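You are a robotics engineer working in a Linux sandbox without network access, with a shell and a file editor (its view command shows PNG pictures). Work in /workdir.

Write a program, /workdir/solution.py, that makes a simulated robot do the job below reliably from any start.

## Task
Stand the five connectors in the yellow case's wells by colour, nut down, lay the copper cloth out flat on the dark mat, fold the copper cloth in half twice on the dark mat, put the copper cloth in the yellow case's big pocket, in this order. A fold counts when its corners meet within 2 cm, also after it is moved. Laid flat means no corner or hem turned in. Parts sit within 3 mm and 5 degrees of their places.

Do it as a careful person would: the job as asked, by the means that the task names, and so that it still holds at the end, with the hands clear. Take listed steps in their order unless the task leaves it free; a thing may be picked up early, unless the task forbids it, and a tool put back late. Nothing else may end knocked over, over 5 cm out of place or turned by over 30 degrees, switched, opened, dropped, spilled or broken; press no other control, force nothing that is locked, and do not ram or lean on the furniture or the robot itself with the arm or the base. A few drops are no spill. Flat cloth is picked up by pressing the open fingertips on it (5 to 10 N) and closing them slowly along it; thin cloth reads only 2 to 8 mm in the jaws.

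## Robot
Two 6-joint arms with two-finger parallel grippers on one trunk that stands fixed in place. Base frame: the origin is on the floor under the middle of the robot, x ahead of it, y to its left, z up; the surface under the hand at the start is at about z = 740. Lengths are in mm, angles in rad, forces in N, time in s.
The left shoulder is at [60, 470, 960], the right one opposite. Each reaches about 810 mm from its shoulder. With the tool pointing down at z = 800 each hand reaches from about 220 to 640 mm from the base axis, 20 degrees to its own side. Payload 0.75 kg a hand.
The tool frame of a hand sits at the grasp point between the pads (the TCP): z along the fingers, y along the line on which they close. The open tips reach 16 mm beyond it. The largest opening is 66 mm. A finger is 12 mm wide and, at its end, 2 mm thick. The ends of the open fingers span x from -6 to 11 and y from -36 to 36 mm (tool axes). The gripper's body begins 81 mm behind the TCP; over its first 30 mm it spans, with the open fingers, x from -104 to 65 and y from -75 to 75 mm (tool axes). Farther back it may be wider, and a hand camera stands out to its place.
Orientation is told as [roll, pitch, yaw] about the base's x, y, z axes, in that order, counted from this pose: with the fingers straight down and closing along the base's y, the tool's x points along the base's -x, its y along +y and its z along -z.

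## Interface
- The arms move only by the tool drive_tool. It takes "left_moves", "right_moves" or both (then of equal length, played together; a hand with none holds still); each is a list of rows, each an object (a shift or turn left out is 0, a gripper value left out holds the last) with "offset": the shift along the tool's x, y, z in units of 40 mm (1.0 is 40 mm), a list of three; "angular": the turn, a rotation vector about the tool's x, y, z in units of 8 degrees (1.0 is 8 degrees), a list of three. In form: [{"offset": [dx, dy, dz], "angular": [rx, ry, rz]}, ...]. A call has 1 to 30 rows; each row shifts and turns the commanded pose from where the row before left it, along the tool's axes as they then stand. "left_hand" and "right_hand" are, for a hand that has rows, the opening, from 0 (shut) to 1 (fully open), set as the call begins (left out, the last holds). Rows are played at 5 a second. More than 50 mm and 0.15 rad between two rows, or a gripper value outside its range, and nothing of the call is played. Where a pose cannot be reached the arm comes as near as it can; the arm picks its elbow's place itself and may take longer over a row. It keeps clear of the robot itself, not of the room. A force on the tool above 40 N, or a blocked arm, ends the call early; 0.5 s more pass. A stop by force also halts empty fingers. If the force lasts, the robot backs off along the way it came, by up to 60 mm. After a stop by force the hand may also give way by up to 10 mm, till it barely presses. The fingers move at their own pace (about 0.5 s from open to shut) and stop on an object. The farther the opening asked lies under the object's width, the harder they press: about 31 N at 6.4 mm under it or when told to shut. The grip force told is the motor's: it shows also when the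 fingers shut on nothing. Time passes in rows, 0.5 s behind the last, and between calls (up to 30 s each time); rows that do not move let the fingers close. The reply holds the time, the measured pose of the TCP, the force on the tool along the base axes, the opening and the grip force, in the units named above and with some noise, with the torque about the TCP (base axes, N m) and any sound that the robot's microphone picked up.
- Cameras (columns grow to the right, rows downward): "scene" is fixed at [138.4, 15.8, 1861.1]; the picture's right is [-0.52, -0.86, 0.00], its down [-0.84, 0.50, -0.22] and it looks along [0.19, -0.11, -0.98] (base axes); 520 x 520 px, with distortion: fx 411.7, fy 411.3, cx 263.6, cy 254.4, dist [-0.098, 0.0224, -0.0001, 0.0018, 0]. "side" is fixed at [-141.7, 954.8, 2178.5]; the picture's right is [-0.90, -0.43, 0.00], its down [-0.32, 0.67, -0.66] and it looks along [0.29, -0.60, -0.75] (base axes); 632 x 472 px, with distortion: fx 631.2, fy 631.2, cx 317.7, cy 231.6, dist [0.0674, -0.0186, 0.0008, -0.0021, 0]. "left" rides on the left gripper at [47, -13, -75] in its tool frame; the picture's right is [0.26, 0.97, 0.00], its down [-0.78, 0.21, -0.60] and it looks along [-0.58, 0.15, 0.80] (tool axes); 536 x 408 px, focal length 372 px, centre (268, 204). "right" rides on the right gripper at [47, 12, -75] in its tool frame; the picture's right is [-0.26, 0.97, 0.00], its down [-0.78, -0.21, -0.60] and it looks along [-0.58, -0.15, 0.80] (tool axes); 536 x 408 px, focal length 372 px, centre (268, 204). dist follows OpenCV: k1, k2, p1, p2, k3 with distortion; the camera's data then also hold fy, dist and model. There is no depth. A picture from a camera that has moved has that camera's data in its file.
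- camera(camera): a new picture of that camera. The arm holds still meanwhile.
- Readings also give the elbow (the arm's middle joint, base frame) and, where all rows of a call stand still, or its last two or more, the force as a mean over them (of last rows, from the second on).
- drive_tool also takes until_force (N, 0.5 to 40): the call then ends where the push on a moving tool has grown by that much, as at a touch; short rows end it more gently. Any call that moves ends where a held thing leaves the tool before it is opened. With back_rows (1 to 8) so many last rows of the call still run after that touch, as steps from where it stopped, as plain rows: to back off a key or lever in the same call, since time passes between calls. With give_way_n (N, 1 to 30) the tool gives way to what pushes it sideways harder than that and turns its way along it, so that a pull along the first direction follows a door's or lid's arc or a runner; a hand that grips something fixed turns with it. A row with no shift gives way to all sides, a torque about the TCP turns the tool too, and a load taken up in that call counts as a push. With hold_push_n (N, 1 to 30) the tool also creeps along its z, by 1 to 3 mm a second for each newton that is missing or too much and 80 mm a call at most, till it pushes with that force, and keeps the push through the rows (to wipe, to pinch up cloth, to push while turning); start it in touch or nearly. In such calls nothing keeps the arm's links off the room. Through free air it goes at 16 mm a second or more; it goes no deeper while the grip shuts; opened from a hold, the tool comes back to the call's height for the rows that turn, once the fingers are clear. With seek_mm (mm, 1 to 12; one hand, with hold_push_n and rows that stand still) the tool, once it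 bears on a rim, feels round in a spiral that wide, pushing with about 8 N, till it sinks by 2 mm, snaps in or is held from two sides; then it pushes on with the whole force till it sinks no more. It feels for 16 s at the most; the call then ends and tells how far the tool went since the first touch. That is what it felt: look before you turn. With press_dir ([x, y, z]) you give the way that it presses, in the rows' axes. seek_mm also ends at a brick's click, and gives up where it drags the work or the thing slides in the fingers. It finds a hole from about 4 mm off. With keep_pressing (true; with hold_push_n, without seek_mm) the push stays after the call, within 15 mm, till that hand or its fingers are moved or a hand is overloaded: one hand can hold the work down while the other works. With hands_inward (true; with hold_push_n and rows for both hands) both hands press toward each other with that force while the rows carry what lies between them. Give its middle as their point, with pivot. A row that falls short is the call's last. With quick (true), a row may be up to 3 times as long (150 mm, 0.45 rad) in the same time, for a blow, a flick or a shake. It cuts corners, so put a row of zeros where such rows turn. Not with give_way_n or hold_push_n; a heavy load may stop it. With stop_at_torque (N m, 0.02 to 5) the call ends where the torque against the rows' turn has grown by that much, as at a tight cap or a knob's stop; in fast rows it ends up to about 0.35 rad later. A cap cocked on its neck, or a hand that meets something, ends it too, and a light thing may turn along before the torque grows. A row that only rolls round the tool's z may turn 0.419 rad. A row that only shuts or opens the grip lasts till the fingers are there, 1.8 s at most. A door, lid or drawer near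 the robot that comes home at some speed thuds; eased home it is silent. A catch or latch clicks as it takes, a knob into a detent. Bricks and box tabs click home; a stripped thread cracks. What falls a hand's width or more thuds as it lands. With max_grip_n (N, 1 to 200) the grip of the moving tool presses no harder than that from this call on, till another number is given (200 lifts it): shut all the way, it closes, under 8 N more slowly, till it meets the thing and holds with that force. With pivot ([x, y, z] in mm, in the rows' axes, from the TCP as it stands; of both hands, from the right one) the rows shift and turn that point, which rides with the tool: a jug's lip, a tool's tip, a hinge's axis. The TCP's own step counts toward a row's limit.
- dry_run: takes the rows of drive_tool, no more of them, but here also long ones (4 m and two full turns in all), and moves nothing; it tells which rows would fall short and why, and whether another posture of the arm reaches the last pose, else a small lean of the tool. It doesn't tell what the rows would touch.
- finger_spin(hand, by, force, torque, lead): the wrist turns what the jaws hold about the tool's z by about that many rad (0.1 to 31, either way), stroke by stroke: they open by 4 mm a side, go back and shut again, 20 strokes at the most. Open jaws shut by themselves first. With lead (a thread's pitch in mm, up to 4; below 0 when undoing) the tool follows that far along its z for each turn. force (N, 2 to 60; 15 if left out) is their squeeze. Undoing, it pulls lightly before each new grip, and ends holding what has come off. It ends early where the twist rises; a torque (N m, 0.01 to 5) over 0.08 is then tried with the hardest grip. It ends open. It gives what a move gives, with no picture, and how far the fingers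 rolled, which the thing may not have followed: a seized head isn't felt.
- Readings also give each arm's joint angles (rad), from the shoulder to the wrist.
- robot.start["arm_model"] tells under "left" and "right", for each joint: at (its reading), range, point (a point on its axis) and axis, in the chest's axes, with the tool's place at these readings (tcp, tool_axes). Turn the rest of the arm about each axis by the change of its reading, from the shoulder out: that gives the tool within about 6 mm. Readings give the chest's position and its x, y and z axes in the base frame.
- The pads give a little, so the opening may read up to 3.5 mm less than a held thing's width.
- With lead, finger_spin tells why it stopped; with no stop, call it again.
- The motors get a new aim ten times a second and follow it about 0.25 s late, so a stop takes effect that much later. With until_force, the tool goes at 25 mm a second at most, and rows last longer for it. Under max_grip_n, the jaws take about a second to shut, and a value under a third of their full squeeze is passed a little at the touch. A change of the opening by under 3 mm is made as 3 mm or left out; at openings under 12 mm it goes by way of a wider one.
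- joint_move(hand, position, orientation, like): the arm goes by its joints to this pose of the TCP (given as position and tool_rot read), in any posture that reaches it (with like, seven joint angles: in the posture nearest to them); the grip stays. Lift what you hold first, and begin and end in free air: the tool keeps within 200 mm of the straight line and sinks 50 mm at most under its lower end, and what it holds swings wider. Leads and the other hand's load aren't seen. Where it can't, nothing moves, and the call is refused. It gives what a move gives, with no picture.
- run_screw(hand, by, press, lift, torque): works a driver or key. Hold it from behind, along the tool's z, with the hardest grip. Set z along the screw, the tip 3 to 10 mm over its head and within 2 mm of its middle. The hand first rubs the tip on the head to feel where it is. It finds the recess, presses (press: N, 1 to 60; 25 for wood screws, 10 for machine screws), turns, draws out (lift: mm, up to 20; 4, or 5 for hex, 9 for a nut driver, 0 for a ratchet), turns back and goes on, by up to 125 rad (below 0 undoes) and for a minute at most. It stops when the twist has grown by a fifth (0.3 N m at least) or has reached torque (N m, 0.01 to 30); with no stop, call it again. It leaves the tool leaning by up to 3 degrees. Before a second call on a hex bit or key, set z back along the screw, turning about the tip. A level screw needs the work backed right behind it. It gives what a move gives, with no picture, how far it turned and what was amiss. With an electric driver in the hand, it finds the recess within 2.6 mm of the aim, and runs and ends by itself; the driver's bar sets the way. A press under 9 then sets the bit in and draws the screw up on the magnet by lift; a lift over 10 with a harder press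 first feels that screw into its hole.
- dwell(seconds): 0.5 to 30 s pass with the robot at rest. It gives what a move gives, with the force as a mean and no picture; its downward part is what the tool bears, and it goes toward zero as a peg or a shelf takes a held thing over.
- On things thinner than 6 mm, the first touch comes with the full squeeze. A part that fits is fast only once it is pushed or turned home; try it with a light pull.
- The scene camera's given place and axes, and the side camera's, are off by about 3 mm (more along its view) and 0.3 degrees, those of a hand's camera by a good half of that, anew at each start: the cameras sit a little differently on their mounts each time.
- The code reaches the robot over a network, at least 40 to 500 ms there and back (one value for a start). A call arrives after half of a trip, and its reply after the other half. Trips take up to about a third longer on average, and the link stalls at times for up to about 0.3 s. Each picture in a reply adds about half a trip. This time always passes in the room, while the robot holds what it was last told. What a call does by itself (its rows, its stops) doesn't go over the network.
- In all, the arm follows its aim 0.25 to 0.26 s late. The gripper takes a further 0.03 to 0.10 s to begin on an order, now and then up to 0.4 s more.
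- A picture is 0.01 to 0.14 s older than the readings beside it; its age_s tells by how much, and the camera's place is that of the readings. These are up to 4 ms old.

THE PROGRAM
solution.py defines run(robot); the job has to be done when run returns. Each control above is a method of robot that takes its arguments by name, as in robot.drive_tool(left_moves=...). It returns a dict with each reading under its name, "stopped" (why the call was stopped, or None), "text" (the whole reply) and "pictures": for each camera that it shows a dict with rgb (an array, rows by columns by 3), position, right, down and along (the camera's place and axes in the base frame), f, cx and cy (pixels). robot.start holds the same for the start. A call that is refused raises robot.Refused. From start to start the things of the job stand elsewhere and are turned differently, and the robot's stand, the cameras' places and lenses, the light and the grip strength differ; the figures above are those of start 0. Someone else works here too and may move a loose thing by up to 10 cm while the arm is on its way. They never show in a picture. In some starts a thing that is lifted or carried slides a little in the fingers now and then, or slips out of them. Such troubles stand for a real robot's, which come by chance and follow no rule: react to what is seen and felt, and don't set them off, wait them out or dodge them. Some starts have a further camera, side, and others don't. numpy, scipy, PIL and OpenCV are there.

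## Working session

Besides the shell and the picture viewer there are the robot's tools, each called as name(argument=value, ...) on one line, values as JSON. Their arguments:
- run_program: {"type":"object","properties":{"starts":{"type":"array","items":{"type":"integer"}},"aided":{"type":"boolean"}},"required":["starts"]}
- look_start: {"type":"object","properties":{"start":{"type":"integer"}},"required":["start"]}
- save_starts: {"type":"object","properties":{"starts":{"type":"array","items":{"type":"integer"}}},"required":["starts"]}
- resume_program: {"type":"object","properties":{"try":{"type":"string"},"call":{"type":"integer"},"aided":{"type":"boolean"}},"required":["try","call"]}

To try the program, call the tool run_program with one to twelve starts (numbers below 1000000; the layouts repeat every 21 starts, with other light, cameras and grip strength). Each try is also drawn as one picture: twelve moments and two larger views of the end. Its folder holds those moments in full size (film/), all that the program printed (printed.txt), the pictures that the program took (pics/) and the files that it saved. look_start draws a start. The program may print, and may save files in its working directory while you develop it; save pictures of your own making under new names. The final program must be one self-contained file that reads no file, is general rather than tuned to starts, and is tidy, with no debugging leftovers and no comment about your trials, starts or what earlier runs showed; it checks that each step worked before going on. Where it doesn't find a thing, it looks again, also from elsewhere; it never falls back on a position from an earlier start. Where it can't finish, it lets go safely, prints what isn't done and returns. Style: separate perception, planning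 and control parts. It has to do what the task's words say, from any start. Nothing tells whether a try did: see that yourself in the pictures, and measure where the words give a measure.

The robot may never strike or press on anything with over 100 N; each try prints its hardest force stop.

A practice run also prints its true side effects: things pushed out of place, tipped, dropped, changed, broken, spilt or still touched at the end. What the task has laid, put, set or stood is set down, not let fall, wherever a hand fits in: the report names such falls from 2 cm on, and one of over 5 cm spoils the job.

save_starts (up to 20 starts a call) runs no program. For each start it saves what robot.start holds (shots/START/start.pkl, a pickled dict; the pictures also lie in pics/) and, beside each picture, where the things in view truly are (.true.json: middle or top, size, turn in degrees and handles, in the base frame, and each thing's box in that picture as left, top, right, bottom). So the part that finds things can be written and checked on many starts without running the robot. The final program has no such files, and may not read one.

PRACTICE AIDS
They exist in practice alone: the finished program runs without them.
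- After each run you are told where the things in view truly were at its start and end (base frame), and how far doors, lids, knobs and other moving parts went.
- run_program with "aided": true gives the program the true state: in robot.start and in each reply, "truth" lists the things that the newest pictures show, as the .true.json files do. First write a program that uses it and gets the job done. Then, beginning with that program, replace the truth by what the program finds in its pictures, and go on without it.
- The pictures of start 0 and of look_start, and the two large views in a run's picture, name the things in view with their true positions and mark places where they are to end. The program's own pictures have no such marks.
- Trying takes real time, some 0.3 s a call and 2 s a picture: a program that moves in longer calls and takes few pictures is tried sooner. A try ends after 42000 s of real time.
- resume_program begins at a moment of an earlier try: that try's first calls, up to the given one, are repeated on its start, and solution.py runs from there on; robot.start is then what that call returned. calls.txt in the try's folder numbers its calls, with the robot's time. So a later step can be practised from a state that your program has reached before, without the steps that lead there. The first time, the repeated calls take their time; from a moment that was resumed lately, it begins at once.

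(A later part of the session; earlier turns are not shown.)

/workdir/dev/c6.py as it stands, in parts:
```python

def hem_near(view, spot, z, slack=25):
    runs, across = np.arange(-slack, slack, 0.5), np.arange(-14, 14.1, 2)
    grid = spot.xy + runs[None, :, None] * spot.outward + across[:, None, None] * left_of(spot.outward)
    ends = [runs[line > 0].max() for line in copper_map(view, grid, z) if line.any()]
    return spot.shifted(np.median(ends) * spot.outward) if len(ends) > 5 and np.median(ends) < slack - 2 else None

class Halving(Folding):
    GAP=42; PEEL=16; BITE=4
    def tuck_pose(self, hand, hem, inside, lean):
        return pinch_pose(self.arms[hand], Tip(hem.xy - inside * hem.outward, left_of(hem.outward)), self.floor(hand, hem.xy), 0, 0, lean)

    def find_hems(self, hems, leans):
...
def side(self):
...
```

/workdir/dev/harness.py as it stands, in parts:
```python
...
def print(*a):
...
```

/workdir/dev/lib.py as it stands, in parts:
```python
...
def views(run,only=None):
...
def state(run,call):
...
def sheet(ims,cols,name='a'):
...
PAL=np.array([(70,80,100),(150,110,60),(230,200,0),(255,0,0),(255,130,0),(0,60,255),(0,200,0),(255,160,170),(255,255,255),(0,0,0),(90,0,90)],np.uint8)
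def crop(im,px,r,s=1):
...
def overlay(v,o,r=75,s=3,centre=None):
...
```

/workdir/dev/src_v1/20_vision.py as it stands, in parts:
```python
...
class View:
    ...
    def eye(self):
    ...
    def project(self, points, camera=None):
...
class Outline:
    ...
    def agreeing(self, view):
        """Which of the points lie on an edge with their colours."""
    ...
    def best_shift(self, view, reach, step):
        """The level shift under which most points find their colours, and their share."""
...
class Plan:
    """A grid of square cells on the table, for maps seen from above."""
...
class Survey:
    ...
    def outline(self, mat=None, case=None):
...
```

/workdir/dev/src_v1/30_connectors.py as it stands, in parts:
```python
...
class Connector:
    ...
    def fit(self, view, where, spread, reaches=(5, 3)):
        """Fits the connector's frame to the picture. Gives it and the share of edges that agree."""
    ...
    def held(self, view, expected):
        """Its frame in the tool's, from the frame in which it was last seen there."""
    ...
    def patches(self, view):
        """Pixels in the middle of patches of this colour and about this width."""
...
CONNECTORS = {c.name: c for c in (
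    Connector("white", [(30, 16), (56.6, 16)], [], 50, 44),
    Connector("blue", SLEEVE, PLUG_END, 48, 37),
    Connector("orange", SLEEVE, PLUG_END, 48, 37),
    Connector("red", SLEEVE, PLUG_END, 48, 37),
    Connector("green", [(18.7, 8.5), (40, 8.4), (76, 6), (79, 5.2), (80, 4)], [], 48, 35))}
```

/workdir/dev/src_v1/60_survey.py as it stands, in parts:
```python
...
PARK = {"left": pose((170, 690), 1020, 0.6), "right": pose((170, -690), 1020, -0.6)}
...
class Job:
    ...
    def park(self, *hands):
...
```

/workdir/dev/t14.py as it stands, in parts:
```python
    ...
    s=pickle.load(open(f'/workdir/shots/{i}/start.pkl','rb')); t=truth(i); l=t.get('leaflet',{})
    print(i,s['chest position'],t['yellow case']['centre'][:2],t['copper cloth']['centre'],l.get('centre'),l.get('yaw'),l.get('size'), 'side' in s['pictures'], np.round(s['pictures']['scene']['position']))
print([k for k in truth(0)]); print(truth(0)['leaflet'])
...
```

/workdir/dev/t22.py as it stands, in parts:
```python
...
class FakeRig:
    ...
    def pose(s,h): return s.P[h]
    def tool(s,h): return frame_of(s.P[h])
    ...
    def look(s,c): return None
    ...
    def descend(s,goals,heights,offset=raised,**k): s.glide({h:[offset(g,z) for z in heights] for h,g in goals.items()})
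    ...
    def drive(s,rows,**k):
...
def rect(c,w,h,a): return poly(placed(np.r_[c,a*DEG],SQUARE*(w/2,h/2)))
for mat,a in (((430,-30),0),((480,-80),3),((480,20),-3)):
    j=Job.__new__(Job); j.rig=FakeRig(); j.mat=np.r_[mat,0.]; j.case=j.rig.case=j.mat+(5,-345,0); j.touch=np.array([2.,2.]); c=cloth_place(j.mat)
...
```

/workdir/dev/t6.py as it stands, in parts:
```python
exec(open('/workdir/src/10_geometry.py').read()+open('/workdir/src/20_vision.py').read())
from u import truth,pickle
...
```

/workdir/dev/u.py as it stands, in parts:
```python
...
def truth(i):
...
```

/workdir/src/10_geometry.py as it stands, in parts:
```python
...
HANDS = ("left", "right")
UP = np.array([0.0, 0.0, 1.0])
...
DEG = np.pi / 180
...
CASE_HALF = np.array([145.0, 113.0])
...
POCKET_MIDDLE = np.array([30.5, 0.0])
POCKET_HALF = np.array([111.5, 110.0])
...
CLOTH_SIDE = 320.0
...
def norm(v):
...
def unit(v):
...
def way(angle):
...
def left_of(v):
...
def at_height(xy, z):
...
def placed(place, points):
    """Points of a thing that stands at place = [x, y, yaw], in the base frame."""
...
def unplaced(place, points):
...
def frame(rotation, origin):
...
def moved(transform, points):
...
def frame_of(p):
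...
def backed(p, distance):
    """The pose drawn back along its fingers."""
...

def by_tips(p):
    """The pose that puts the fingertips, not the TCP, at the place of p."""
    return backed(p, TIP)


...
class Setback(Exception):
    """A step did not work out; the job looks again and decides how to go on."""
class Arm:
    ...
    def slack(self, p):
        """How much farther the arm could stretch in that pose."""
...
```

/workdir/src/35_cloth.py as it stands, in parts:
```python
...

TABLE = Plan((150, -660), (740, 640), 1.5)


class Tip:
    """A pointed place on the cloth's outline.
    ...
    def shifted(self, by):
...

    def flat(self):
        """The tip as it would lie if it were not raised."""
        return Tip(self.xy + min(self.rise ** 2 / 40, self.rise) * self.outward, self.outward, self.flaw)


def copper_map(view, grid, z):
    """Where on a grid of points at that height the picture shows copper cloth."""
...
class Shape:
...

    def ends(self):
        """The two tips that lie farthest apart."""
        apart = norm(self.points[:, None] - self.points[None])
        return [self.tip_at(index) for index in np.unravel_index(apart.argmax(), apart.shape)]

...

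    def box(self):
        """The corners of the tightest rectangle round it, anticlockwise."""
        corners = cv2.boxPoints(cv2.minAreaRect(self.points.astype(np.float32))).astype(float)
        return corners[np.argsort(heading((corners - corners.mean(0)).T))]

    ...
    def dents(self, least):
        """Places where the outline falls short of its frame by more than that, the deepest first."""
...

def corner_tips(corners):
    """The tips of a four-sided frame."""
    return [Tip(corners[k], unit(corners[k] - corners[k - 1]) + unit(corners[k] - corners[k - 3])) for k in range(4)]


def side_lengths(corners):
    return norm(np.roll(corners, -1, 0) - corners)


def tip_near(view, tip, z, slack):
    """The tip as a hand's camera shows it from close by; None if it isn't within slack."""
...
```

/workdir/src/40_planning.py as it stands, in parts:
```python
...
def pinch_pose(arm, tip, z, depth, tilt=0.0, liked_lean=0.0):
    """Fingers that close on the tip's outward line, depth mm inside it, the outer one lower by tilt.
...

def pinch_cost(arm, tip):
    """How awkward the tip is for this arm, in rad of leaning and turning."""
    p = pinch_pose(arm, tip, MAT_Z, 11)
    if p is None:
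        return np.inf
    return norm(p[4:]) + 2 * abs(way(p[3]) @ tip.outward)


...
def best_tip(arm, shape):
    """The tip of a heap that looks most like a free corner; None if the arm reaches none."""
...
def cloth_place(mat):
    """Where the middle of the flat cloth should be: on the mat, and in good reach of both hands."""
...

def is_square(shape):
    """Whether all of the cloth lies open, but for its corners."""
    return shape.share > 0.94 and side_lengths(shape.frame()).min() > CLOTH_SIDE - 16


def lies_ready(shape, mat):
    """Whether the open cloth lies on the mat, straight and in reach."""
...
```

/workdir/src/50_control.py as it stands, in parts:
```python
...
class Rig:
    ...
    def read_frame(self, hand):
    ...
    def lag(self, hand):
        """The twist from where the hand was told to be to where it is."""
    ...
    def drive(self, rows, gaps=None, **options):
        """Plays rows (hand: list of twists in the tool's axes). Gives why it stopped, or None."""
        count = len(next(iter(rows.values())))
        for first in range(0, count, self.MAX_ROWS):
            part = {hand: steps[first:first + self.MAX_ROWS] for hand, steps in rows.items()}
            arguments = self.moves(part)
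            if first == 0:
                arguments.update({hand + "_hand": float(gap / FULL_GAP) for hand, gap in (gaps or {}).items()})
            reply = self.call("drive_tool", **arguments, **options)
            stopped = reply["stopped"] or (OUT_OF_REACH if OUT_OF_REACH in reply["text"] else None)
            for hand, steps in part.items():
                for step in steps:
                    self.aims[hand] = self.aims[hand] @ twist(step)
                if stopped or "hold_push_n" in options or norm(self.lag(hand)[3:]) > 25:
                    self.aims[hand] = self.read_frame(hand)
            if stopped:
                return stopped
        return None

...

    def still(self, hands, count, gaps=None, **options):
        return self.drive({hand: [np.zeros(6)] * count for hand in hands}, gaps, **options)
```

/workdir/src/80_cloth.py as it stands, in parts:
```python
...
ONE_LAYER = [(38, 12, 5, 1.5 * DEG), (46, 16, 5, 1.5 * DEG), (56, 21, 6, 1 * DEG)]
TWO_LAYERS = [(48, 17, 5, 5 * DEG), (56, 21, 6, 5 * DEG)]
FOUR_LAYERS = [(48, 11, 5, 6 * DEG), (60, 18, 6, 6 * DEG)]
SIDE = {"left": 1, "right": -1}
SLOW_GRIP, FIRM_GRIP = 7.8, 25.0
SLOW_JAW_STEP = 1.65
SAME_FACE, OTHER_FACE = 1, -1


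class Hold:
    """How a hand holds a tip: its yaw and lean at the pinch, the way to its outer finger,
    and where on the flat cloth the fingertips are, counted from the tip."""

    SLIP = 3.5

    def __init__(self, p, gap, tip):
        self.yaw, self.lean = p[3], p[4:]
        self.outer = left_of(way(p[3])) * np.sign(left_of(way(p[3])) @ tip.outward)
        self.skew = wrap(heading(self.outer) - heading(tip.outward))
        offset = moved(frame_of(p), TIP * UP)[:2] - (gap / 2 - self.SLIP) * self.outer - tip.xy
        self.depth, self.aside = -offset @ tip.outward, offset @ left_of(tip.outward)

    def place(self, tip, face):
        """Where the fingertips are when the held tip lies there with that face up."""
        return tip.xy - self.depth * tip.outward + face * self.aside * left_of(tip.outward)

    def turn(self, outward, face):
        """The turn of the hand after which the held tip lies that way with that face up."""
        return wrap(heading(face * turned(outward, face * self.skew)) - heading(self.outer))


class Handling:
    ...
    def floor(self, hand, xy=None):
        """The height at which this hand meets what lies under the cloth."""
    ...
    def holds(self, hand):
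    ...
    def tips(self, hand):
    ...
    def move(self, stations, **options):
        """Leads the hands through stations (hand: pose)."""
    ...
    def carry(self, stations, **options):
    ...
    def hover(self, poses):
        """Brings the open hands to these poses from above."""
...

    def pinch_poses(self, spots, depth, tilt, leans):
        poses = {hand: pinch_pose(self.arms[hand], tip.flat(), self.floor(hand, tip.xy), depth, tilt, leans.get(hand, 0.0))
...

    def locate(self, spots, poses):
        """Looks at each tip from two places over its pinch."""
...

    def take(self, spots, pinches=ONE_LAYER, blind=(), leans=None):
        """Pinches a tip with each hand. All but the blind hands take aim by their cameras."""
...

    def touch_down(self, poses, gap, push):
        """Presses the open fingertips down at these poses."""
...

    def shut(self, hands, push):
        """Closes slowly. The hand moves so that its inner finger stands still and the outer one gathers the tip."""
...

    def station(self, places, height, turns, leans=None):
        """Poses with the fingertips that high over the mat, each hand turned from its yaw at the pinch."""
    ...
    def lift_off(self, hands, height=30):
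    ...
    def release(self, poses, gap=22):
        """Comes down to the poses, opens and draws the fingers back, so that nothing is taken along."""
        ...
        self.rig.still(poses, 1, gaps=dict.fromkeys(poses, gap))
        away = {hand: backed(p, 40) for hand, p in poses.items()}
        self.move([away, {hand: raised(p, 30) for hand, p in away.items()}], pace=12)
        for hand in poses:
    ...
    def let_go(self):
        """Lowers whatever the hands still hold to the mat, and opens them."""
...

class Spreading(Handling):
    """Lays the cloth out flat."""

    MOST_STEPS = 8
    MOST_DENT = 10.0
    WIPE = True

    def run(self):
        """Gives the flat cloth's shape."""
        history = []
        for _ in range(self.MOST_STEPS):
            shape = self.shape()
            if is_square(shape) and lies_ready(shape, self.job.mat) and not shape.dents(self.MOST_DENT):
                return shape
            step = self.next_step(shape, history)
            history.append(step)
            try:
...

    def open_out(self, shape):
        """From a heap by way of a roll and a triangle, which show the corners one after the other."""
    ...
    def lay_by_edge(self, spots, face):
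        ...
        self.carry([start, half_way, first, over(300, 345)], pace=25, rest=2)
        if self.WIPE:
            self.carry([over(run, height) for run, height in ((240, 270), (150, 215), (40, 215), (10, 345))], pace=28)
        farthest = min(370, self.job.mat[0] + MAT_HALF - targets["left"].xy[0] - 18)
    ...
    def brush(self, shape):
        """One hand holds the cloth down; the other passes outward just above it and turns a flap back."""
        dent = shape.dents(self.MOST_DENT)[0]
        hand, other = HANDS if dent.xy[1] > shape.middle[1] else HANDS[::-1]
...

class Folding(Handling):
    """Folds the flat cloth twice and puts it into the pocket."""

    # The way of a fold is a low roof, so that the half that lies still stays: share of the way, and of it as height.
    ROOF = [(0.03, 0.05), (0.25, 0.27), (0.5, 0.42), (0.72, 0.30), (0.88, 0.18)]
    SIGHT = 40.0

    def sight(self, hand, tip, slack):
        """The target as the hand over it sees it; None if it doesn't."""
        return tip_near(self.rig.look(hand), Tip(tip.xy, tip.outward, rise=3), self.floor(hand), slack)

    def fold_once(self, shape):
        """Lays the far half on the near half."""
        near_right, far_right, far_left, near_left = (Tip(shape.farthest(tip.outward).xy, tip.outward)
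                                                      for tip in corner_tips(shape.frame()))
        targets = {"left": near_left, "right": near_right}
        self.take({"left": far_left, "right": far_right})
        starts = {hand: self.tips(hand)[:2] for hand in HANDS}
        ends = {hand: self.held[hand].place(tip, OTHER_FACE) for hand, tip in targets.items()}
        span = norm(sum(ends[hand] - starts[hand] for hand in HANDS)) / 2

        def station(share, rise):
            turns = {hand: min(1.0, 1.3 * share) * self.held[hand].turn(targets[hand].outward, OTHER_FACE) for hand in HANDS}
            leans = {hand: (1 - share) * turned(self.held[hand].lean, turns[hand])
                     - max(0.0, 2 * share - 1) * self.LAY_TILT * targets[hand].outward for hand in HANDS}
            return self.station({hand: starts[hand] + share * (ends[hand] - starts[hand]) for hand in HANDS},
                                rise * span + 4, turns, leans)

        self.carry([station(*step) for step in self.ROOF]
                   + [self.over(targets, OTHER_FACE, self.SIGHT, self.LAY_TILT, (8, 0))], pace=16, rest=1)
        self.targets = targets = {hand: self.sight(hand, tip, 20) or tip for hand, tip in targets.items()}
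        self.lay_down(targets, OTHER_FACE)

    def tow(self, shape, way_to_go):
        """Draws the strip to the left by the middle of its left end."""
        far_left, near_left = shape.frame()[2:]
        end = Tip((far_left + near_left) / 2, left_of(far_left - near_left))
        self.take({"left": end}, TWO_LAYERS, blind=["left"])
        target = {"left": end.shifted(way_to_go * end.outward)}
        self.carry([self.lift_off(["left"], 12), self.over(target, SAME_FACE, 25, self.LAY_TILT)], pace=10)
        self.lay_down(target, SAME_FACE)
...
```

```bash
cd /workdir; mkdir -p old; cp -r src old/src_051; python3 - <<'E'
import re
p='src/50_control.py'; s=open(p).read()
s=s.replace('''                if stopped or "hold_push_n" in options or norm(self.lag(hand)[3:]) > 25:
                    self.aims[hand] = self.read_frame(hand)
''','''                if stopped or norm(self.lag(hand)[3:]) > 45:
                    self.aims[hand] = self.read_frame(hand)
                elif "hold_push_n" in options:
                    self.aims[hand] = self.aims[hand] @ frame(np.eye(3), self.lag(hand)[5] * UP)
''')
s=s.replace('''    def still(self, hands''','''    def slide(self, hand, by, push):
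        """Slides the pressing fingertips that far over what they press on."""
        goal = self.tool(hand)[:2, 3] + by
        for _ in range(6):
            miss = goal - self.tool(hand)[:2, 3]
            if miss @ unit(by) < 2.5:
                break
            step = np.r_[0, 0, 0, at_height(miss, 0.0) @ self.tool(hand)[:3, :3] / 3]
            self.drive({hand: [step] * 3 + [np.zeros(6)]}, hold_push_n=push)

    def still(self, hands''')
open(p,'w').write(s)

p='src/35_cloth.py'; s=open(p).read()
a=s.index('    def ends(self):'); b=s.index('    def box(self):')
s=s[:a]+'''    def core(self):
        """The place that lies deepest inside it."""
        low, high = self.points.min(0), self.points.max(0)
        return min(Plan(low, high, 10.0).xy.reshape(-1, 2), key=self.beyond)

'''+s[b:]
a=s.index('def corner_tips'); b=s.index('def side_lengths')
s=s[:a]+'''def side_middles(corners):
    """The middles of a frame's sides with their ways outward: right, far, left, near."""
    middles = (corners + np.roll(corners, -1, 0)) / 2
    return [Tip(middles[k], middles[k] - middles[k - 2]) for k in range(4)]


'''+s[b:]
s+='''

def hem_near(view, spot, z, slack=25):
    """The spot moved onto the hem as a hand's camera shows it; None if no hem is within slack."""
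    runs, across = np.arange(-slack, slack, 0.5), np.arange(-22, 22.1, 2)
    grid = spot.xy + runs[None, :, None] * spot.outward + across[:, None, None] * left_of(spot.outward)
    ends = [runs[line > 0].max() for line in copper_map(view, grid, z) if line.any()]
    if len(ends) < 8 or np.median(ends) > slack - 2:
        return None
    return spot.shifted(np.median(ends) * spot.outward)
'''
open(p,'w').write(s)

p='src/40_planning.py'; s=open(p).read()
s=s.replace('''def pinch_cost(arm''','''def ridge_pose(arm, spot, z, liked_lean=0.0):
    """Fingers that close across the spot's outward line, and so raise a ridge along it."""
    return pinch_pose(arm, Tip(spot.xy, left_of(spot.outward)), z, 0.0, 0.0, liked_lean)


def pinch_cost(arm''')
s+='''

def measures(shape, length, width, slack):
    """Whether the cloth fills a rectangle with these sides along x and y, none more than slack off."""
    corners = shape.frame()
    filled = shape.share * CLOTH_SIDE ** 2 / cv2.contourArea(corners.astype(np.float32))
    return filled > 0.9 and np.abs(side_lengths(corners) - SEEN_WIDER - [length, width] * 2).max() < slack


def pocket_entry(case):
    """The middle of the pocket's wall on the mat's side, pointing into the pocket."""
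    inward = way(case[2] - np.pi / 2)
    return Tip(placed(case, POCKET_MIDDLE) - CASE_HALF[1] * inward, inward)


def packet_place(case):
    """Where the near end of the second fold should lie: in reach, and nearly in line with the pocket."""
    entry, y = pocket_entry(case).xy, -115.0
    return np.array([np.clip(entry[0] - CLOTH_SIDE / 4 - 0.3 * (y - entry[1]), 330, 400), y])


def beyond_pocket(shape, case):
    """How far the cloth reaches beyond the pocket's floor."""
    return (np.abs(unplaced(case, shape.points) - POCKET_MIDDLE) - POCKET_HALF).max()
'''
open(p,'w').write(s)
p='src/35_cloth.py'; s=open(p).read()
s=s.replace('''TABLE = Plan((150, -660), (740, 640), 1.5)
''','''TABLE = Plan((150, -660), (740, 640), 1.5)
SEEN_WIDER = 5.0
''')
open(p,'w').write(s)

p='src/80_cloth.py'; s=open(p).read()
s=s.replace('''TWO_LAYERS = [(48, 17, 5, 5 * DEG), (56, 21, 6, 5 * DEG)]
''','')
s=s.replace('''SLOW_JAW_STEP = 1.65
''','''SLOW_JAW_STEP = 1.65
RIDGE_GAP = 42.0
''')
a=s.index('    def take(self'); b=s.index('    def touch_down')
s=s[:a]+'''    def take(self, spots, pinches=ONE_LAYER, aimed=True):
        """Pinches a tip with each hand; if aimed, where the hand's camera shows it."""
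        spots, waiting = dict(spots), list(spots)
        for gap, depth, push, tilt in pinches:
            if aimed:
                seeking = {hand: spots[hand] for hand in waiting}
                spots.update(self.locate(seeking, self.pinch_poses(seeking, depth, tilt)))
            poses = self.pinch_poses({hand: spots[hand] for hand in waiting}, depth, tilt)
            self.hover({hand: backed(p, 42) for hand, p in poses.items()})
            self.rig.descend(poses, [30, 20], backed)
            for hand in waiting if aimed else []:
                seen = tip_near(self.rig.look(hand), spots[hand], self.floor(hand, spots[hand].xy), 10) or spots[hand]
                poses[hand][:2] += seen.xy - spots[hand].xy
                spots[hand] = seen
            self.touch_down(poses, gap, push)
            self.held.update({hand: Hold(self.rig.pose(hand), gap, spots[hand].flat()) for hand in waiting})
            self.shut(waiting, push, gather=True)
            waiting = self.empty_handed(waiting)
            if not waiting:
                return spots
        raise Setback("the fingers get no hold on the cloth")

    def ridge_poses(self, spots, leans):
        return in_reach({hand: ridge_pose(self.arms[hand], spot, self.floor(hand, spot.xy), leans.get(hand, 0.0))
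                         for hand, spot in spots.items()})

    def take_ridges(self, spots, leans):
        """Pinches a ridge of the upper layer with each hand, with as much cloth from either side."""
        waiting = list(spots)
        for gap, push in ((RIDGE_GAP, 5), (RIDGE_GAP + 10, 7)):
            poses = self.ridge_poses({hand: spots[hand] for hand in waiting}, leans)
            self.rig.descend(poses, [30, 20], backed)
            self.touch_down(poses, gap, push)
            self.held.update({hand: Hold(self.rig.pose(hand), gap, spots[hand]) for hand in waiting})
            self.shut(waiting, push)
            waiting = self.empty_handed(waiting)
            if not waiting:
                return
        raise Setback("the fingers get no hold on the cloth")

    def empty_handed(self, hands):
        """Opens and lifts those of the hands that have shut on nothing. Gives them."""
        empty = [hand for hand in hands if not self.holds(hand)]
        if empty:
            self.rig.still(empty, 1, gaps=dict.fromkeys(empty, 20))
            self.move([self.lift_off(empty, 40)])
        return empty

'''+s[b:]
a=s.index('    def pinch_poses'); b=s.index('    def locate')
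s=s[:a]+'''    def pinch_poses(self, spots, depth, tilt):
        return in_reach({hand: pinch_pose(self.arms[hand], tip.flat(), self.floor(hand, tip.xy), depth, tilt)
                         for hand, tip in spots.items()})

'''+s[b:]
s=s.replace('''class Hold:''','''def in_reach(poses):
    if any(p is None for p in poses.values()):
        raise Setback("the cloth is out of reach")
    return poses


class Hold:''')
a=s.index('    def shut(self'); b=s.index('    def station(self, places')
s=s[:a]+'''    def shut(self, hands, push, gather=False):
        """Closes slowly. To gather, the hand moves so that its inner finger stands still."""
        count = int(max(self.rig.gap(hand) for hand in hands) / 2 / SLOW_JAW_STEP) + 4
        rows = {}
        for hand in hands:
            inward = -gather * np.sign(self.rig.tool(hand)[:2, 1] @ self.held[hand].outer)
            runs = 3 + np.minimum(SLOW_JAW_STEP * np.arange(1, count + 1), self.rig.gap(hand) / 2)
            rows[hand] = [np.r_[0, 0, 0, 0, inward * step, 0] for step in np.diff(runs, prepend=0)]
        shut = dict.fromkeys(hands, 0)
        self.rig.drive(rows, gaps=shut, hold_push_n=push, max_grip_n=SLOW_GRIP)
        self.rig.still(hands, 2, gaps=shut, hold_push_n=push, max_grip_n=FIRM_GRIP)

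'''+s[b:]
s=s.replace('''        away = {hand: backed(p, 40) for hand, p in poses.items()}
''','''        away = {hand: withdrawn(p, 40) for hand, p in poses.items()}
''')
a=s.index('class Spreading'); b=s.index('    def open_out')
s=s[:a]+'''class Spreading(Handling):
    """Lays the cloth out flat."""

    def fetch(self, shape):
        """Takes the cloth by its middle, wherever it is, and lays it in a heap on the left of the mat."""
        spot = shape.core()
        hand = min(HANDS, key=lambda hand: norm(spot - self.arms[hand].shoulder[:2]))
        spots = {hand: Tip(spot, spot - self.arms[hand].shoulder[:2])}
        self.hover({hand: backed(self.ridge_poses(spots, {})[hand], 60)})
        self.take_ridges(spots, {})
        heap = np.array([380.0, 30.0 + 90 * (hand == "left")])
        self.carry([self.lift_off([hand]), self.station({hand: spot}, 340, {hand: 0.0}),
                    self.station({hand: heap + (0, 60)}, 340, {hand: 0.0})], pace=25)
        self.release(self.station({hand: heap}, 45, {hand: 0.0}), 40)

'''+s[b:]
s=s.replace('''        if self.WIPE:
            self.carry([over(run''','''        self.carry([over(run''')
s=s.replace("dent = shape.dents(self.MOST_DENT)[0]","dent = shape.dents(0.0)[0]")
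a=s.index('class Folding')
s=s[:a]+'''class Folding(Handling):
    """Folds the flat cloth twice and puts it into the pocket.

    For a fold the hands lift the cloth by the line of the crease, so that its halves hang
    side by side, and lay them down together.
    """

    # The way down: how far the hands are short of their landing, their height, the share of their tilt.
    DRAPE = [(215, 172, 0.0), (185, 140, 0.0), (130, 112, 0.0), (65, 70, 0.3), (15, 30, 0.8), (0, 12, 1.0)]
    # The near hand leans back to make room for the far one.
    APART = {"left": 0.63, "right": 0.12}
    PEEL, BITE = 12.0, 7.0

    def find_hems(self, hems, leans):
        self.hover({hand: backed(p, 42) for hand, p in self.ridge_poses(hems, leans).items()})
        found = {hand: hem_near(self.rig.look(hand), hem, self.floor(hand)) for hand, hem in hems.items()}
        if None in found.values():
            raise Setback("a hem is not where it was")
        return found

    def drape(self, ends, trailing, tilts, aside=0.0):
        """Lifts the cloth and lays it so that it trails behind the hands, which come in from aside."""
        turns = dict.fromkeys(ends, 0.0)

        def station(places, height, share):
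            leans = {hand: self.held[hand].lean + share * tilts[hand] * trailing for hand in ends}
            return self.station(places, height, turns, leans)

        def over(run, height, share):
            shift = run * trailing + aside * np.clip((run - 140) / 75, 0, 1) * left_of(trailing)
            return station({hand: xy + shift for hand, xy in ends.items()}, height, share)

        hanging, *sinking, landed = (over(*step) for step in self.DRAPE)
        lifted = station({hand: self.tips(hand)[:2] for hand in ends}, 178, 0.0)
        self.carry([self.lift_off(ends, 25), lifted, hanging], pace=16, rest=3)
        self.carry(sinking, pace=16)
        self.release(landed)

    def halve(self, shape):
        """The first fold: its crease comes to lie across the mat, toward the robot."""
        right, _, left, _ = side_middles(shape.frame())
        hems = self.find_hems({"left": left, "right": right}, {})
        self.take_ridges({hand: hem.inside(10) for hand, hem in hems.items()}, {})
        half = norm(self.tips("left") - self.tips("right")) / 2 + 1
        middle = strip_place(self.job.mat)
        self.drape({hand: middle + (0, SIDE[hand] * half) for hand in HANDS}, way(0.0), dict.fromkeys(HANDS, 0.4))

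    def bare_lower_hem(self, hem):
        """Slides the upper layer back till the lower one's hem lies bare. Gives that hem."""
        hem = self.find_hems({"right": hem}, self.APART)["right"]
        for _ in range(3):
            poses = self.ridge_poses({"right": hem.inside(20)}, self.APART)
            self.rig.descend(poses, [30, 20], backed)
            self.touch_down(poses, RIDGE_GAP, 5)
            self.rig.slide("right", -self.PEEL * hem.outward, 5)
            self.move([self.lift_off(["right"], 45)], pace=45)
            before, hem = hem, self.find_hems({"right": hem}, self.APART)["right"]
            if (before.xy - hem.xy) @ hem.outward < self.PEEL - self.BITE + 1:
                break
        return hem

    def quarter(self, shape):
        """The second fold: its crease comes to lie toward the case."""
        _, far, _, near = side_middles(shape.frame())
        hems = self.find_hems({"left": near, "right": self.bare_lower_hem(far)}, self.APART)
        self.take_ridges({hand: hem.inside(self.BITE) for hand, hem in hems.items()}, self.APART)
        span = norm(self.tips("left") - self.tips("right")) + 1
        end = packet_place(self.job.case)
        self.drape({"left": end, "right": end + (span, 0)}, way(np.pi / 2), {"left": 0.0, "right": 0.4}, end[0] - 328)

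    def stow(self, shape):
        """Takes the packet by the middle of its last fold, where no layer can be missed, and tows it into the pocket."""
        self.take({"right": side_middles(shape.frame())[0]}, FOUR_LAYERS, aimed=False)
        start, entry = self.tips("right")[:2], pocket_entry(self.job.case)
        inward = entry.outward

        def station(xy, height, tilt=0.0):
            return self.station({"right": xy}, height, {"right": self.held["right"].turn(inward, SAME_FACE)},
                                {"right": -tilt * inward})

        def beyond_wall(run, height, tilt=0.0):
            return station(entry.xy + run * inward + 10 * np.clip(1 - run / 150, 0, 1) * left_of(inward), height, tilt)

        way_left = (entry.xy - start) @ inward
        run_up = [station(start + 0.4 * (entry.xy - start), 45)] * int(way_left > 60)
        over_wall = [beyond_wall(run, height) for run, height in ((-20, 72), (40, 70), (100, 55)) if run > 15 - way_left]
        self.carry([self.lift_off(["right"], 25), *run_up, *over_wall, beyond_wall(172, 28)], pace=12)
        self.release(beyond_wall(182, 16, 0.3), 30)
'''
open(p,'w').write(s)

p='src/35_cloth.py'; s=open(p).read()
s=s.replace('''    def flat(self):''','''    def inside(self, depth):
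        return self.shifted(-depth * self.outward)

    def flat(self):''')
open(p,'w').write(s)
p='src/40_planning.py'; s=open(p).read()
s=s.replace('''def is_square(shape):''','''def strip_place(mat):
    """Where the middle of the first fold should be: on the mat, and with room for both hands side by side."""
    return np.array([326.0, np.clip(-20, mat[1] - 34, mat[1] + 34)])


def is_square(shape):''')
open(p,'w').write(s)
p='src/10_geometry.py'; s=open(p).read()
s=s.replace('''def by_tips(p):''','''def withdrawn(p, distance):
    """The pose drawn back along its pads, as steeply as they allow."""
    closing = frame_of(p)[:3, 1]
    return np.r_[p[:3] + distance * unit(UP - closing[2] * closing), p[3:]]


def by_tips(p):''')
open(p,'w').write(s)
E
cat > src/90_packing.py <<'E'


class Packing:
    """Looks at the cloth and takes the step that its state calls for, till it lies folded in the pocket."""

    MOST_STEPS = 24
    MOST_DENT = 13.0
    FOLD_SLACK = 13.0

    def __init__(self, job):
        self.job, self.spreading, self.folding = job, Spreading(job), Folding(job)
        self.history = []

    def last(self, *steps):
        return bool(self.history) and self.history[-1] in steps

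    def next_step(self, shape):
        """What to do with cloth of that shape; None if it is packed."""
        spreading, folding, half = self.spreading, self.folding, CLOTH_SIDE / 2
        if self.last(folding.stow) and beyond_pocket(shape, self.job.case) < 6:
            return None
        if self.last(folding.quarter, folding.stow) and measures(shape, half, half, self.FOLD_SLACK + 5):
            return folding.stow
        if self.last(folding.halve, folding.quarter) and measures(shape, half, CLOTH_SIDE, self.FOLD_SLACK):
            return folding.quarter
        if is_square(shape) and lies_ready(shape, self.job.mat):
            if not shape.dents(self.MOST_DENT):
                return folding.halve
            if self.history[-2:] != [spreading.brush] * 2:
                return spreading.brush
        if shape.share > 0.68:
            return spreading.lay_again
        return spreading.open_out if best_tip(self.job.rig.arms["left"], shape) else spreading.fetch

    def run(self):
        """Gives whether the folded cloth lies in the pocket."""
        for _ in range(self.MOST_STEPS):
            shape = self.spreading.shape()
            step = self.next_step(shape)
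            if step is None:
                return True
            self.history.append(step)
            try:
                step(shape)
            except Setback:
                step.__self__.let_go()
        return False
E
cd dev; cat > t37.py <<'E'
exec(open('t22.py').read().split("for mat,a in")[0])
lib.hem_near=lambda v,s,z:s
FakeRig.slide=lambda *a:None
_d=FakeRig.drive
for mat,a in (((430,-30),0),((480,-80),3),((480,20),-3),((430,20),0),((480,-30),0),((430,-80),0)):
    j=Job.__new__(Job); j.rig=FakeRig(); j.mat=np.r_[mat,0.]; j.case=j.rig.case=j.mat+(5,-345,0); j.touch=np.array([2.,2.]); c=cloth_place(j.mat)
    F=Folding(j); S=Spreading(j); sq=rect(c,322,322,a)
    for name,f in (('F1',lambda:F.halve(sq)),('F2',lambda:(F.quarter(rect(strip_place(j.mat)+(68,0),163,324,0)),j.park(*HANDS))),('W',lambda:F.stow(rect(packet_place(j.case)+(72,62),163,163,a))),
        ('G',lambda:S.fetch(rect(j.case[:2]+(30,0),150,150,20))),('H',lambda:S.fetch(rect((500,-100),150,150,20)))):
        j.rig.P=dict(PARK); j.rig.log=[]; j.rig.q={}; F.held={}
        try: f()
        except Setback as e: print('SETBACK',e)
        L=j.rig.log
        if L: print(mat,a,name,'room',min(l[0] for l in L),'bad',sum(l[1] for l in L),'jump',max(l[2] for l in L),'posts',min(l[3] for l in L))
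        if name+'%d%d'%mat in sys.argv[1:]:
            for l in L: print('    ',str(l).replace(' ',''))
E
python3 t37.py F248020
```

```text
(430, -30) 0 F1 room (52, (5, 5)) bad 0 jump 21 posts 57
(430, -30) 0 F2 room (28, (5, 9)) bad 0 jump 46 posts 34
(430, -30) 0 W room (710, (3, 2)) bad 0 jump 21 posts 67
(430, -30) 0 G room (521, (3, 2)) bad 0 jump 14 posts 75
(430, -30) 0 H room (524, (3, 2)) bad 0 jump 35 posts 75
(480, -80) 3 F1 room (52, (5, 5)) bad 0 jump 23 posts 65
(480, -80) 3 F2 room (28, (5, 9)) bad 0 jump 48 posts 32
(480, -80) 3 W room (721, (3, 2)) bad 0 jump 21 posts 67
(480, -80) 3 G room (523, (3, 2)) bad 0 jump 14 posts 73
(480, -80) 3 H room (524, (3, 2)) bad 0 jump 35 posts 75
(480, 20) -3 F1 room (52, (5, 5)) bad 0 jump 22 posts 55
(480, 20) -3 F2 room (10, (5, 9)) bad 0 jump 46 posts 27
     ((601,(3,2)),0,39,118,{'r':([468,-14,126],[0,14,0])})
     ((604,(3,2)),0,2,109,{'r':([472,-14,42],[0,14,0])})
     ((625,(3,2)),0,1,106,{'r':([458,-14,30],[0,7,0])})
     ((629,(3,2)),0,0,96,{'r':([459,-14,20],[0,7,0])})
     ((632,(3,2)),0,0,88,{'r':([462,-14,12],[0,7,0])})
     ((636,(3,2)),0,0,79,{'r':([462,-14,3],[0,7,0])})
     ((639,(3,2)),0,0,74,{'r':([462,-14,-2],[0,7,0])})
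     ((625,(3,2)),0,1,80,{'r':([462,-14,43],[0,7,0])})
     ((625,(3,2)),0,1,109,{'r':([472,-14,41],[0,14,0])})
     ((72,(5,9)),0,46,119,{'l':([284,-14,126],[0,36,0]),'r':([468,-14,126],[0,14,0])})
     ((68,(5,9)),0,2,70,{'l':([294,-14,37],[0,36,0]),'r':([472,-14,41],[0,14,0])})
     ((58,(5,9)),0,0,60,{'l':([308,-14,27],[0,36,0]),'r':([468,-14,29],[0,12,0])})
     ((54,(5,9)),0,0,52,{'l':([314,-14,19],[0,36,0]),'r':([470,-14,20],[0,12,0])})
     ((46,(5,9)),0,0,48,{'l':([326,-14,15],[0,36,0]),'r':([474,-14,12],[0,12,0])})
     ((46,(5,9)),0,0,39,{'l':([326,-14,6],[0,36,0]),'r':([474,-14,3],[0,12,0])})
     ((46,(5,9)),0,0,34,{'l':([326,-14,1],[0,36,0]),'r':([474,-14,-2],[0,12,0])})
     ((46,(5,9)),0,0,37,{'l':([326,-14,26],[0,36,0]),'r':([474,-14,23],[0,12,0])})
     ((31,(5,9)),0,3,78,{'l':([326,-14,177],[0,36,0]),'r':([474,-14,176],[0,17,5])})
     ((20,(5,9)),0,5,204,{'l':([328,100,171],[0,36,0]),'r':([478,100,170],[0,30,25])})
     ((19,(5,9)),0,1,172,{'l':([357,70,139],[0,36,0]),'r':([507,70,138],[0,30,21])})
     ((10,(5,9)),0,3,144,{'l':([400,15,111],[0,36,0]),'r':([550,15,110],[0,27,15])})
     ((13,(5,9)),0,4,102,{'l':([400,-50,69],[0,36,0]),'r':([550,-50,68],[0,13,8])})
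     ((49,(5,9)),0,6,55,{'l':([400,-100,29],[0,40,-6]),'r':([550,-100,28],[0,12,18])})
     ((74,(5,7)),0,2,39,{'l':([400,-115,23],[0,44,-13]),'r':([550,-115,22],[0,12,23])})
     ((89,(5,2)),0,0,32,{'l':([400,-115,16],[0,44,-13]),'r':([550,-115,15],[0,12,23])})
     ((89,(5,2)),0,0,27,{'l':([400,-115,11],[0,44,-13]),'r':([550,-115,10],[0,12,23])})
     ((90,(5,2)),0,1,32,{'l':([401,-107,50],[0,44,-13]),'r':([551,-130,47],[0,12,23])})
     ((96,(5,2)),0,0,70,{'l':([401,-107,80],[0,44,-13]),'r':([551,-130,77],[0,12,23])})
     ((97,(5,2)),0,1,105,{'l':([390,-103,146],[0,44,-13]),'r':([547,-137,146],[0,12,23])})
     ((185,(3,2)),0,39,127,{'l':([170,690,260],[34,0,0]),'r':([170,-690,260],[-34,0,0])})
(480, 20) -3 W room (728, (3, 2)) bad 0 jump 21 posts 67
(480, 20) -3 G room (521, (3, 2)) bad 0 jump 16 posts 74
(480, 20) -3 H room (524, (3, 2)) bad 0 jump 35 posts 75
(430, 20) 0 F1 room (52, (5, 5)) bad 0 jump 22 posts 32
(430, 20) 0 F2 room (17, (5, 9)) bad 0 jump 46 posts 34
(430, 20) 0 W room (714, (3, 2)) bad 0 jump 21 posts 67
(430, 20) 0 G room (521, (3, 2)) bad 0 jump 15 posts 74
(430, 20) 0 H room (524, (3, 2)) bad 0 jump 35 posts 75
(480, -30) 0 F1 room (52, (5, 5)) bad 0 jump 21 posts 65
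(480, -30) 0 F2 room (20, (5, 9)) bad 0 jump 46 posts 30
(480, -30) 0 W room (725, (3, 2)) bad 0 jump 21 posts 67
(480, -30) 0 G room (522, (3, 2)) bad 0 jump 14 posts 74
(480, -30) 0 H room (524, (3, 2)) bad 0 jump 35 posts 75
(430, -80) 0 F1 room (52, (5, 5)) bad 0 jump 23 posts 65
(430, -80) 0 F2 room (34, (5, 9)) bad 0 jump 48 posts 34
(430, -80) 0 W room (707, (3, 2)) bad 0 jump 22 posts 67
(430, -80) 0 G room (523, (3, 2)) bad 0 jump 15 posts 73
(430, -80) 0 H room (524, (3, 2)) bad 0 jump 35 posts 75
```

```bash
cd /workdir; python3 - <<'E'
p='src/80_cloth.py'; s=open(p).read()
s=s.replace("self.held[hand].lean + share * tilts[hand] * trailing for","self.held[hand].lean + share * np.array(tilts[hand]) for")
s=s.replace("way(0.0), dict.fromkeys(HANDS, 0.4))","way(0.0), dict.fromkeys(HANDS, (0.4, 0)))")
s=s.replace('''way(np.pi / 2), {"left": 0.0, "right": 0.4}, end[0] - 328)''','''way(np.pi / 2),
                   {"left": (-0.2, 0), "right": (0, 0.4)}, end[0] - 328)''')
s=s.replace('APART = {"left": 0.63,','APART = {"left": 0.69,')
open(p,'w').write(s)
E
cd dev; python3 t37.py F243020 | grep -v "^(.* [WGH] " | tail -22 | cut -c1-150; python3 t11.py "[('011_start1',38,60),('011_start2',38,60),('011_start5',38,60)]"; ls /workdir/old /workdir/dev; cat u.py
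```

```text
     ((64,(5,9)),0,0,45,{'l':([313,-14,19],[0,40,0]),'r':([470,-14,20],[0,12,0])})
     ((54,(5,9)),0,0,42,{'l':([326,-14,15],[0,40,0]),'r':([474,-14,12],[0,12,0])})
     ((54,(5,9)),0,0,33,{'l':([326,-14,6],[0,40,0]),'r':([474,-14,3],[0,12,0])})
     ((54,(5,9)),0,0,28,{'l':([326,-14,1],[0,40,0]),'r':([474,-14,-2],[0,12,0])})
     ((54,(5,9)),0,0,31,{'l':([326,-14,26],[0,40,0]),'r':([474,-14,23],[0,12,0])})
     ((40,(5,9)),0,3,72,{'l':([326,-14,177],[0,40,0]),'r':([474,-14,176],[0,17,5])})
     ((27,(5,9)),0,5,198,{'l':([328,100,171],[0,40,0]),'r':([478,100,170],[0,30,25])})
     ((25,(5,9)),0,1,166,{'l':([339,70,139],[0,40,0]),'r':([489,70,138],[0,27,19])})
     ((24,(5,9)),0,2,138,{'l':([356,15,111],[0,40,0]),'r':([506,15,110],[0,21,10])})
     ((30,(5,9)),0,3,102,{'l':([356,-50,69],[0,36,0]),'r':([506,-50,68],[0,12,7])})
     ((50,(5,8)),0,4,69,{'l':([356,-100,29],[0,32,-3]),'r':([506,-100,28],[0,12,18])})
     ((55,(5,8)),0,2,61,{'l':([356,-115,23],[0,33,-9]),'r':([506,-115,22],[0,12,23])})
     ((59,(5,2)),0,0,54,{'l':([356,-115,16],[0,33,-9]),'r':([506,-115,15],[0,12,23])})
     ((59,(5,2)),0,0,49,{'l':([356,-115,11],[0,33,-9]),'r':([506,-115,10],[0,12,23])})
     ((60,(5,2)),0,1,53,{'l':([357,-109,50],[0,33,-9]),'r':([507,-130,47],[0,12,23])})
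     ((65,(5,2)),0,0,92,{'l':([357,-109,80],[0,33,-9]),'r':([507,-130,77],[0,12,23])})
     ((66,(5,2)),0,1,123,{'l':([348,-107,146],[0,33,-9]),'r':([504,-137,146],[0,12,23])})
     ((163,(3,2)),0,40,127,{'l':([170,690,260],[34,0,0]),'r':([170,-690,260],[-34,0,0])})
(480, -30) 0 F1 room (52, (5, 5)) bad 0 jump 21 posts 65
(480, -30) 0 F2 room (27, (5, 9)) bad 0 jump 48 posts 28
(430, -80) 0 F1 room (52, (5, 5)) bad 0 jump 23 posts 65
(430, -80) 0 F2 room (40, (5, 9)) bad 0 jump 50 posts 28
start1 39 blue [ 0 -1  0] 0.69 | orange [ 0 -1  0] 0.74 | red [0 0 0] 0.90 | green [0 0 0] 0.98
start1 41 white MISS | red [0 0 0] 0.83 | green [0 0 0] 1.00
start1 43 white MISS
start1 46 white MISS
start1 52 white MISS
start1 54 white MISS | green [0 0 0] 0.67
start1 58 white MISS | red MISS
start2 39 blue [-1  0  0] 0.87 | orange [0 0 0] 0.82 | red [0 0 0] 0.96 | green [-1 -1  0] 1.00
start2 41 white MISS | orange [0 0 0] 0.82
start2 43 white MISS
start2 46 white MISS
start2 52 white MISS
start2 54 white MISS
start2 58 white MISS
start5 39 white MISS | blue [1 0 0] 0.89 | orange [ 1 -1  0] 0.84 | red [ 1 -1  0] 0.81 | green [0 0 0] 1.00
start5 41 white MISS | orange [0 0 0] 0.77
start5 44 white MISS | orange MISS
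start5 50 white MISS
start5 52 white MISS
start5 56 white MISS
start5 60 white MISS
0.4818173976171584
/workdir/dev:
base0.py
build.py
c2.py
c3.py
c4.py
c5.py
c6.py
common.py
e1.py
e10.py
e11.py
e12.py
e13.py
e14.py
e15.py
e16.py
e17.py
e18.py
e19.py
e2.py
e20.py
e3.py
e30.py
e31.py
e32.py
e33.py
e34.py
e4.py
e5.py
e6.py
e7.py
e8.py
e9.py
fake.py
fits.pkl
harness.py
lib.py
old2_35_cloth.py
old2_80_cloth.py
old_80_cloth.py
res.sh
src_v1
t1.py
t10.py
t11.py
t12.py
t13.py
t14.py
t15.py
t16.py
t17.py
t18.py
t19.py
t2.py
t20.py
t21.py
t22.py
t23.py
t24.py
t25.py
t26.py
t27.py
t28.py
t29.py
t3.py
t30.py
t31.py
t32.py
t33.py
t34.py
t35.py
t36.py
t37.py
t4.py
t5.py
t6.py
t7.py
t8.py
t9.py
tile.py
u.py
vis0.py
x1.py
x2.py
x3.py
x4.py
x5.py

/workdir/old:
src_051
import numpy as np,cv2,pickle,json,glob
from scipy.spatial.transform import Rotation as Rot
from scipy.optimize import least_squares
np.set_printoptions(suppress=True,precision=2,linewidth=200)
R0=np.diag([-1.,1,-1])
def Rof(rpy): return Rot.from_euler('xyz',rpy).as_matrix()@R0
def shots(run):
    L=pickle.load(open(run+'/log.pkl','rb')); st={}; out=[]
    for n,c,o in L:
        st={**st,**{k:v for k,v in o.items() if k!='pictures'}}
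        for cam,p in o.get('pictures',{}).items(): out.append((cam,p,st))
    return out
def truth(i):
    th={}
    for f in glob.glob(f'/workdir/shots/{i}/pics/*.true.json'):
        for t in json.load(open(f))['things']: th[t['name']]=t
    return th
```

```bash
cd /workdir/dev; cat > t38.py <<'E'
from lib import *
ims=[]
for run,calls in (('011_start1',(41,46)),('011_start2',(41,52)),('011_start5',(39,50))):
    st=state(run,38); t=truth(int(run.split('start')[1])%21); case=st['job']['case']; mat=st['job']['mat']; off=case[:2]-t['yellow case']['centre'][:2]
    for v in views(run,lambda d:d['call'] in calls and d['camera']=='right'):
        th=[x for x in v.info['truth'] if 'white' in x['name']][0]; C=CONNECTORS['white']
        w=frame(np.eye(3),np.r_[th['centre'][:2]+off,740]); o=C.outline(v,w).moved(w); P=C.patches(v)
        print(run,v.call,'patch',norm(P-v.project(moved(w,50*UP))).round(),'shift',o.best_shift(v,6,1.5),'filled',C.filled(v,w),'agree',o.agreeing(v).mean(),C.fit(v,w,C.STANDING)[1])
        c=np.rint(v.project(o.points).mean(0)); ims+=[overlay(v,o,60,2),crop(PAL[v.labels],c-.5,60,2)]
sheet(ims,6)
E
python3 t38.py
```

```text
011_start1 41 patch [  1. 339.] shift (array([ 0. , -1.5,  0. ]), np.float64(1.0)) filled False agree 0.9 0.0
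011_start1 46 patch [  6. 371.] shift (array([ 0. , -1.5,  0. ]), np.float64(1.0)) filled False agree 0.38333333333333336 0.0
011_start2 41 patch [2.] shift (array([0., 0., 0.]), np.float64(1.0)) filled False agree 0.95 0.0
011_start2 52 patch [9.] shift (array([ 0. , -1.5,  0. ]), np.float64(1.0)) filled False agree 0.25 0.0
011_start5 39 patch [246.   5. 410. 421.] shift (array([0., 0., 0.]), np.float64(0.8333333333333334)) filled False agree 0.7833333333333333 0.0
011_start5 50 patch [19.] shift (array([0., 0., 0.]), np.float64(0.9166666666666666)) filled False agree 0.4 0.0
```

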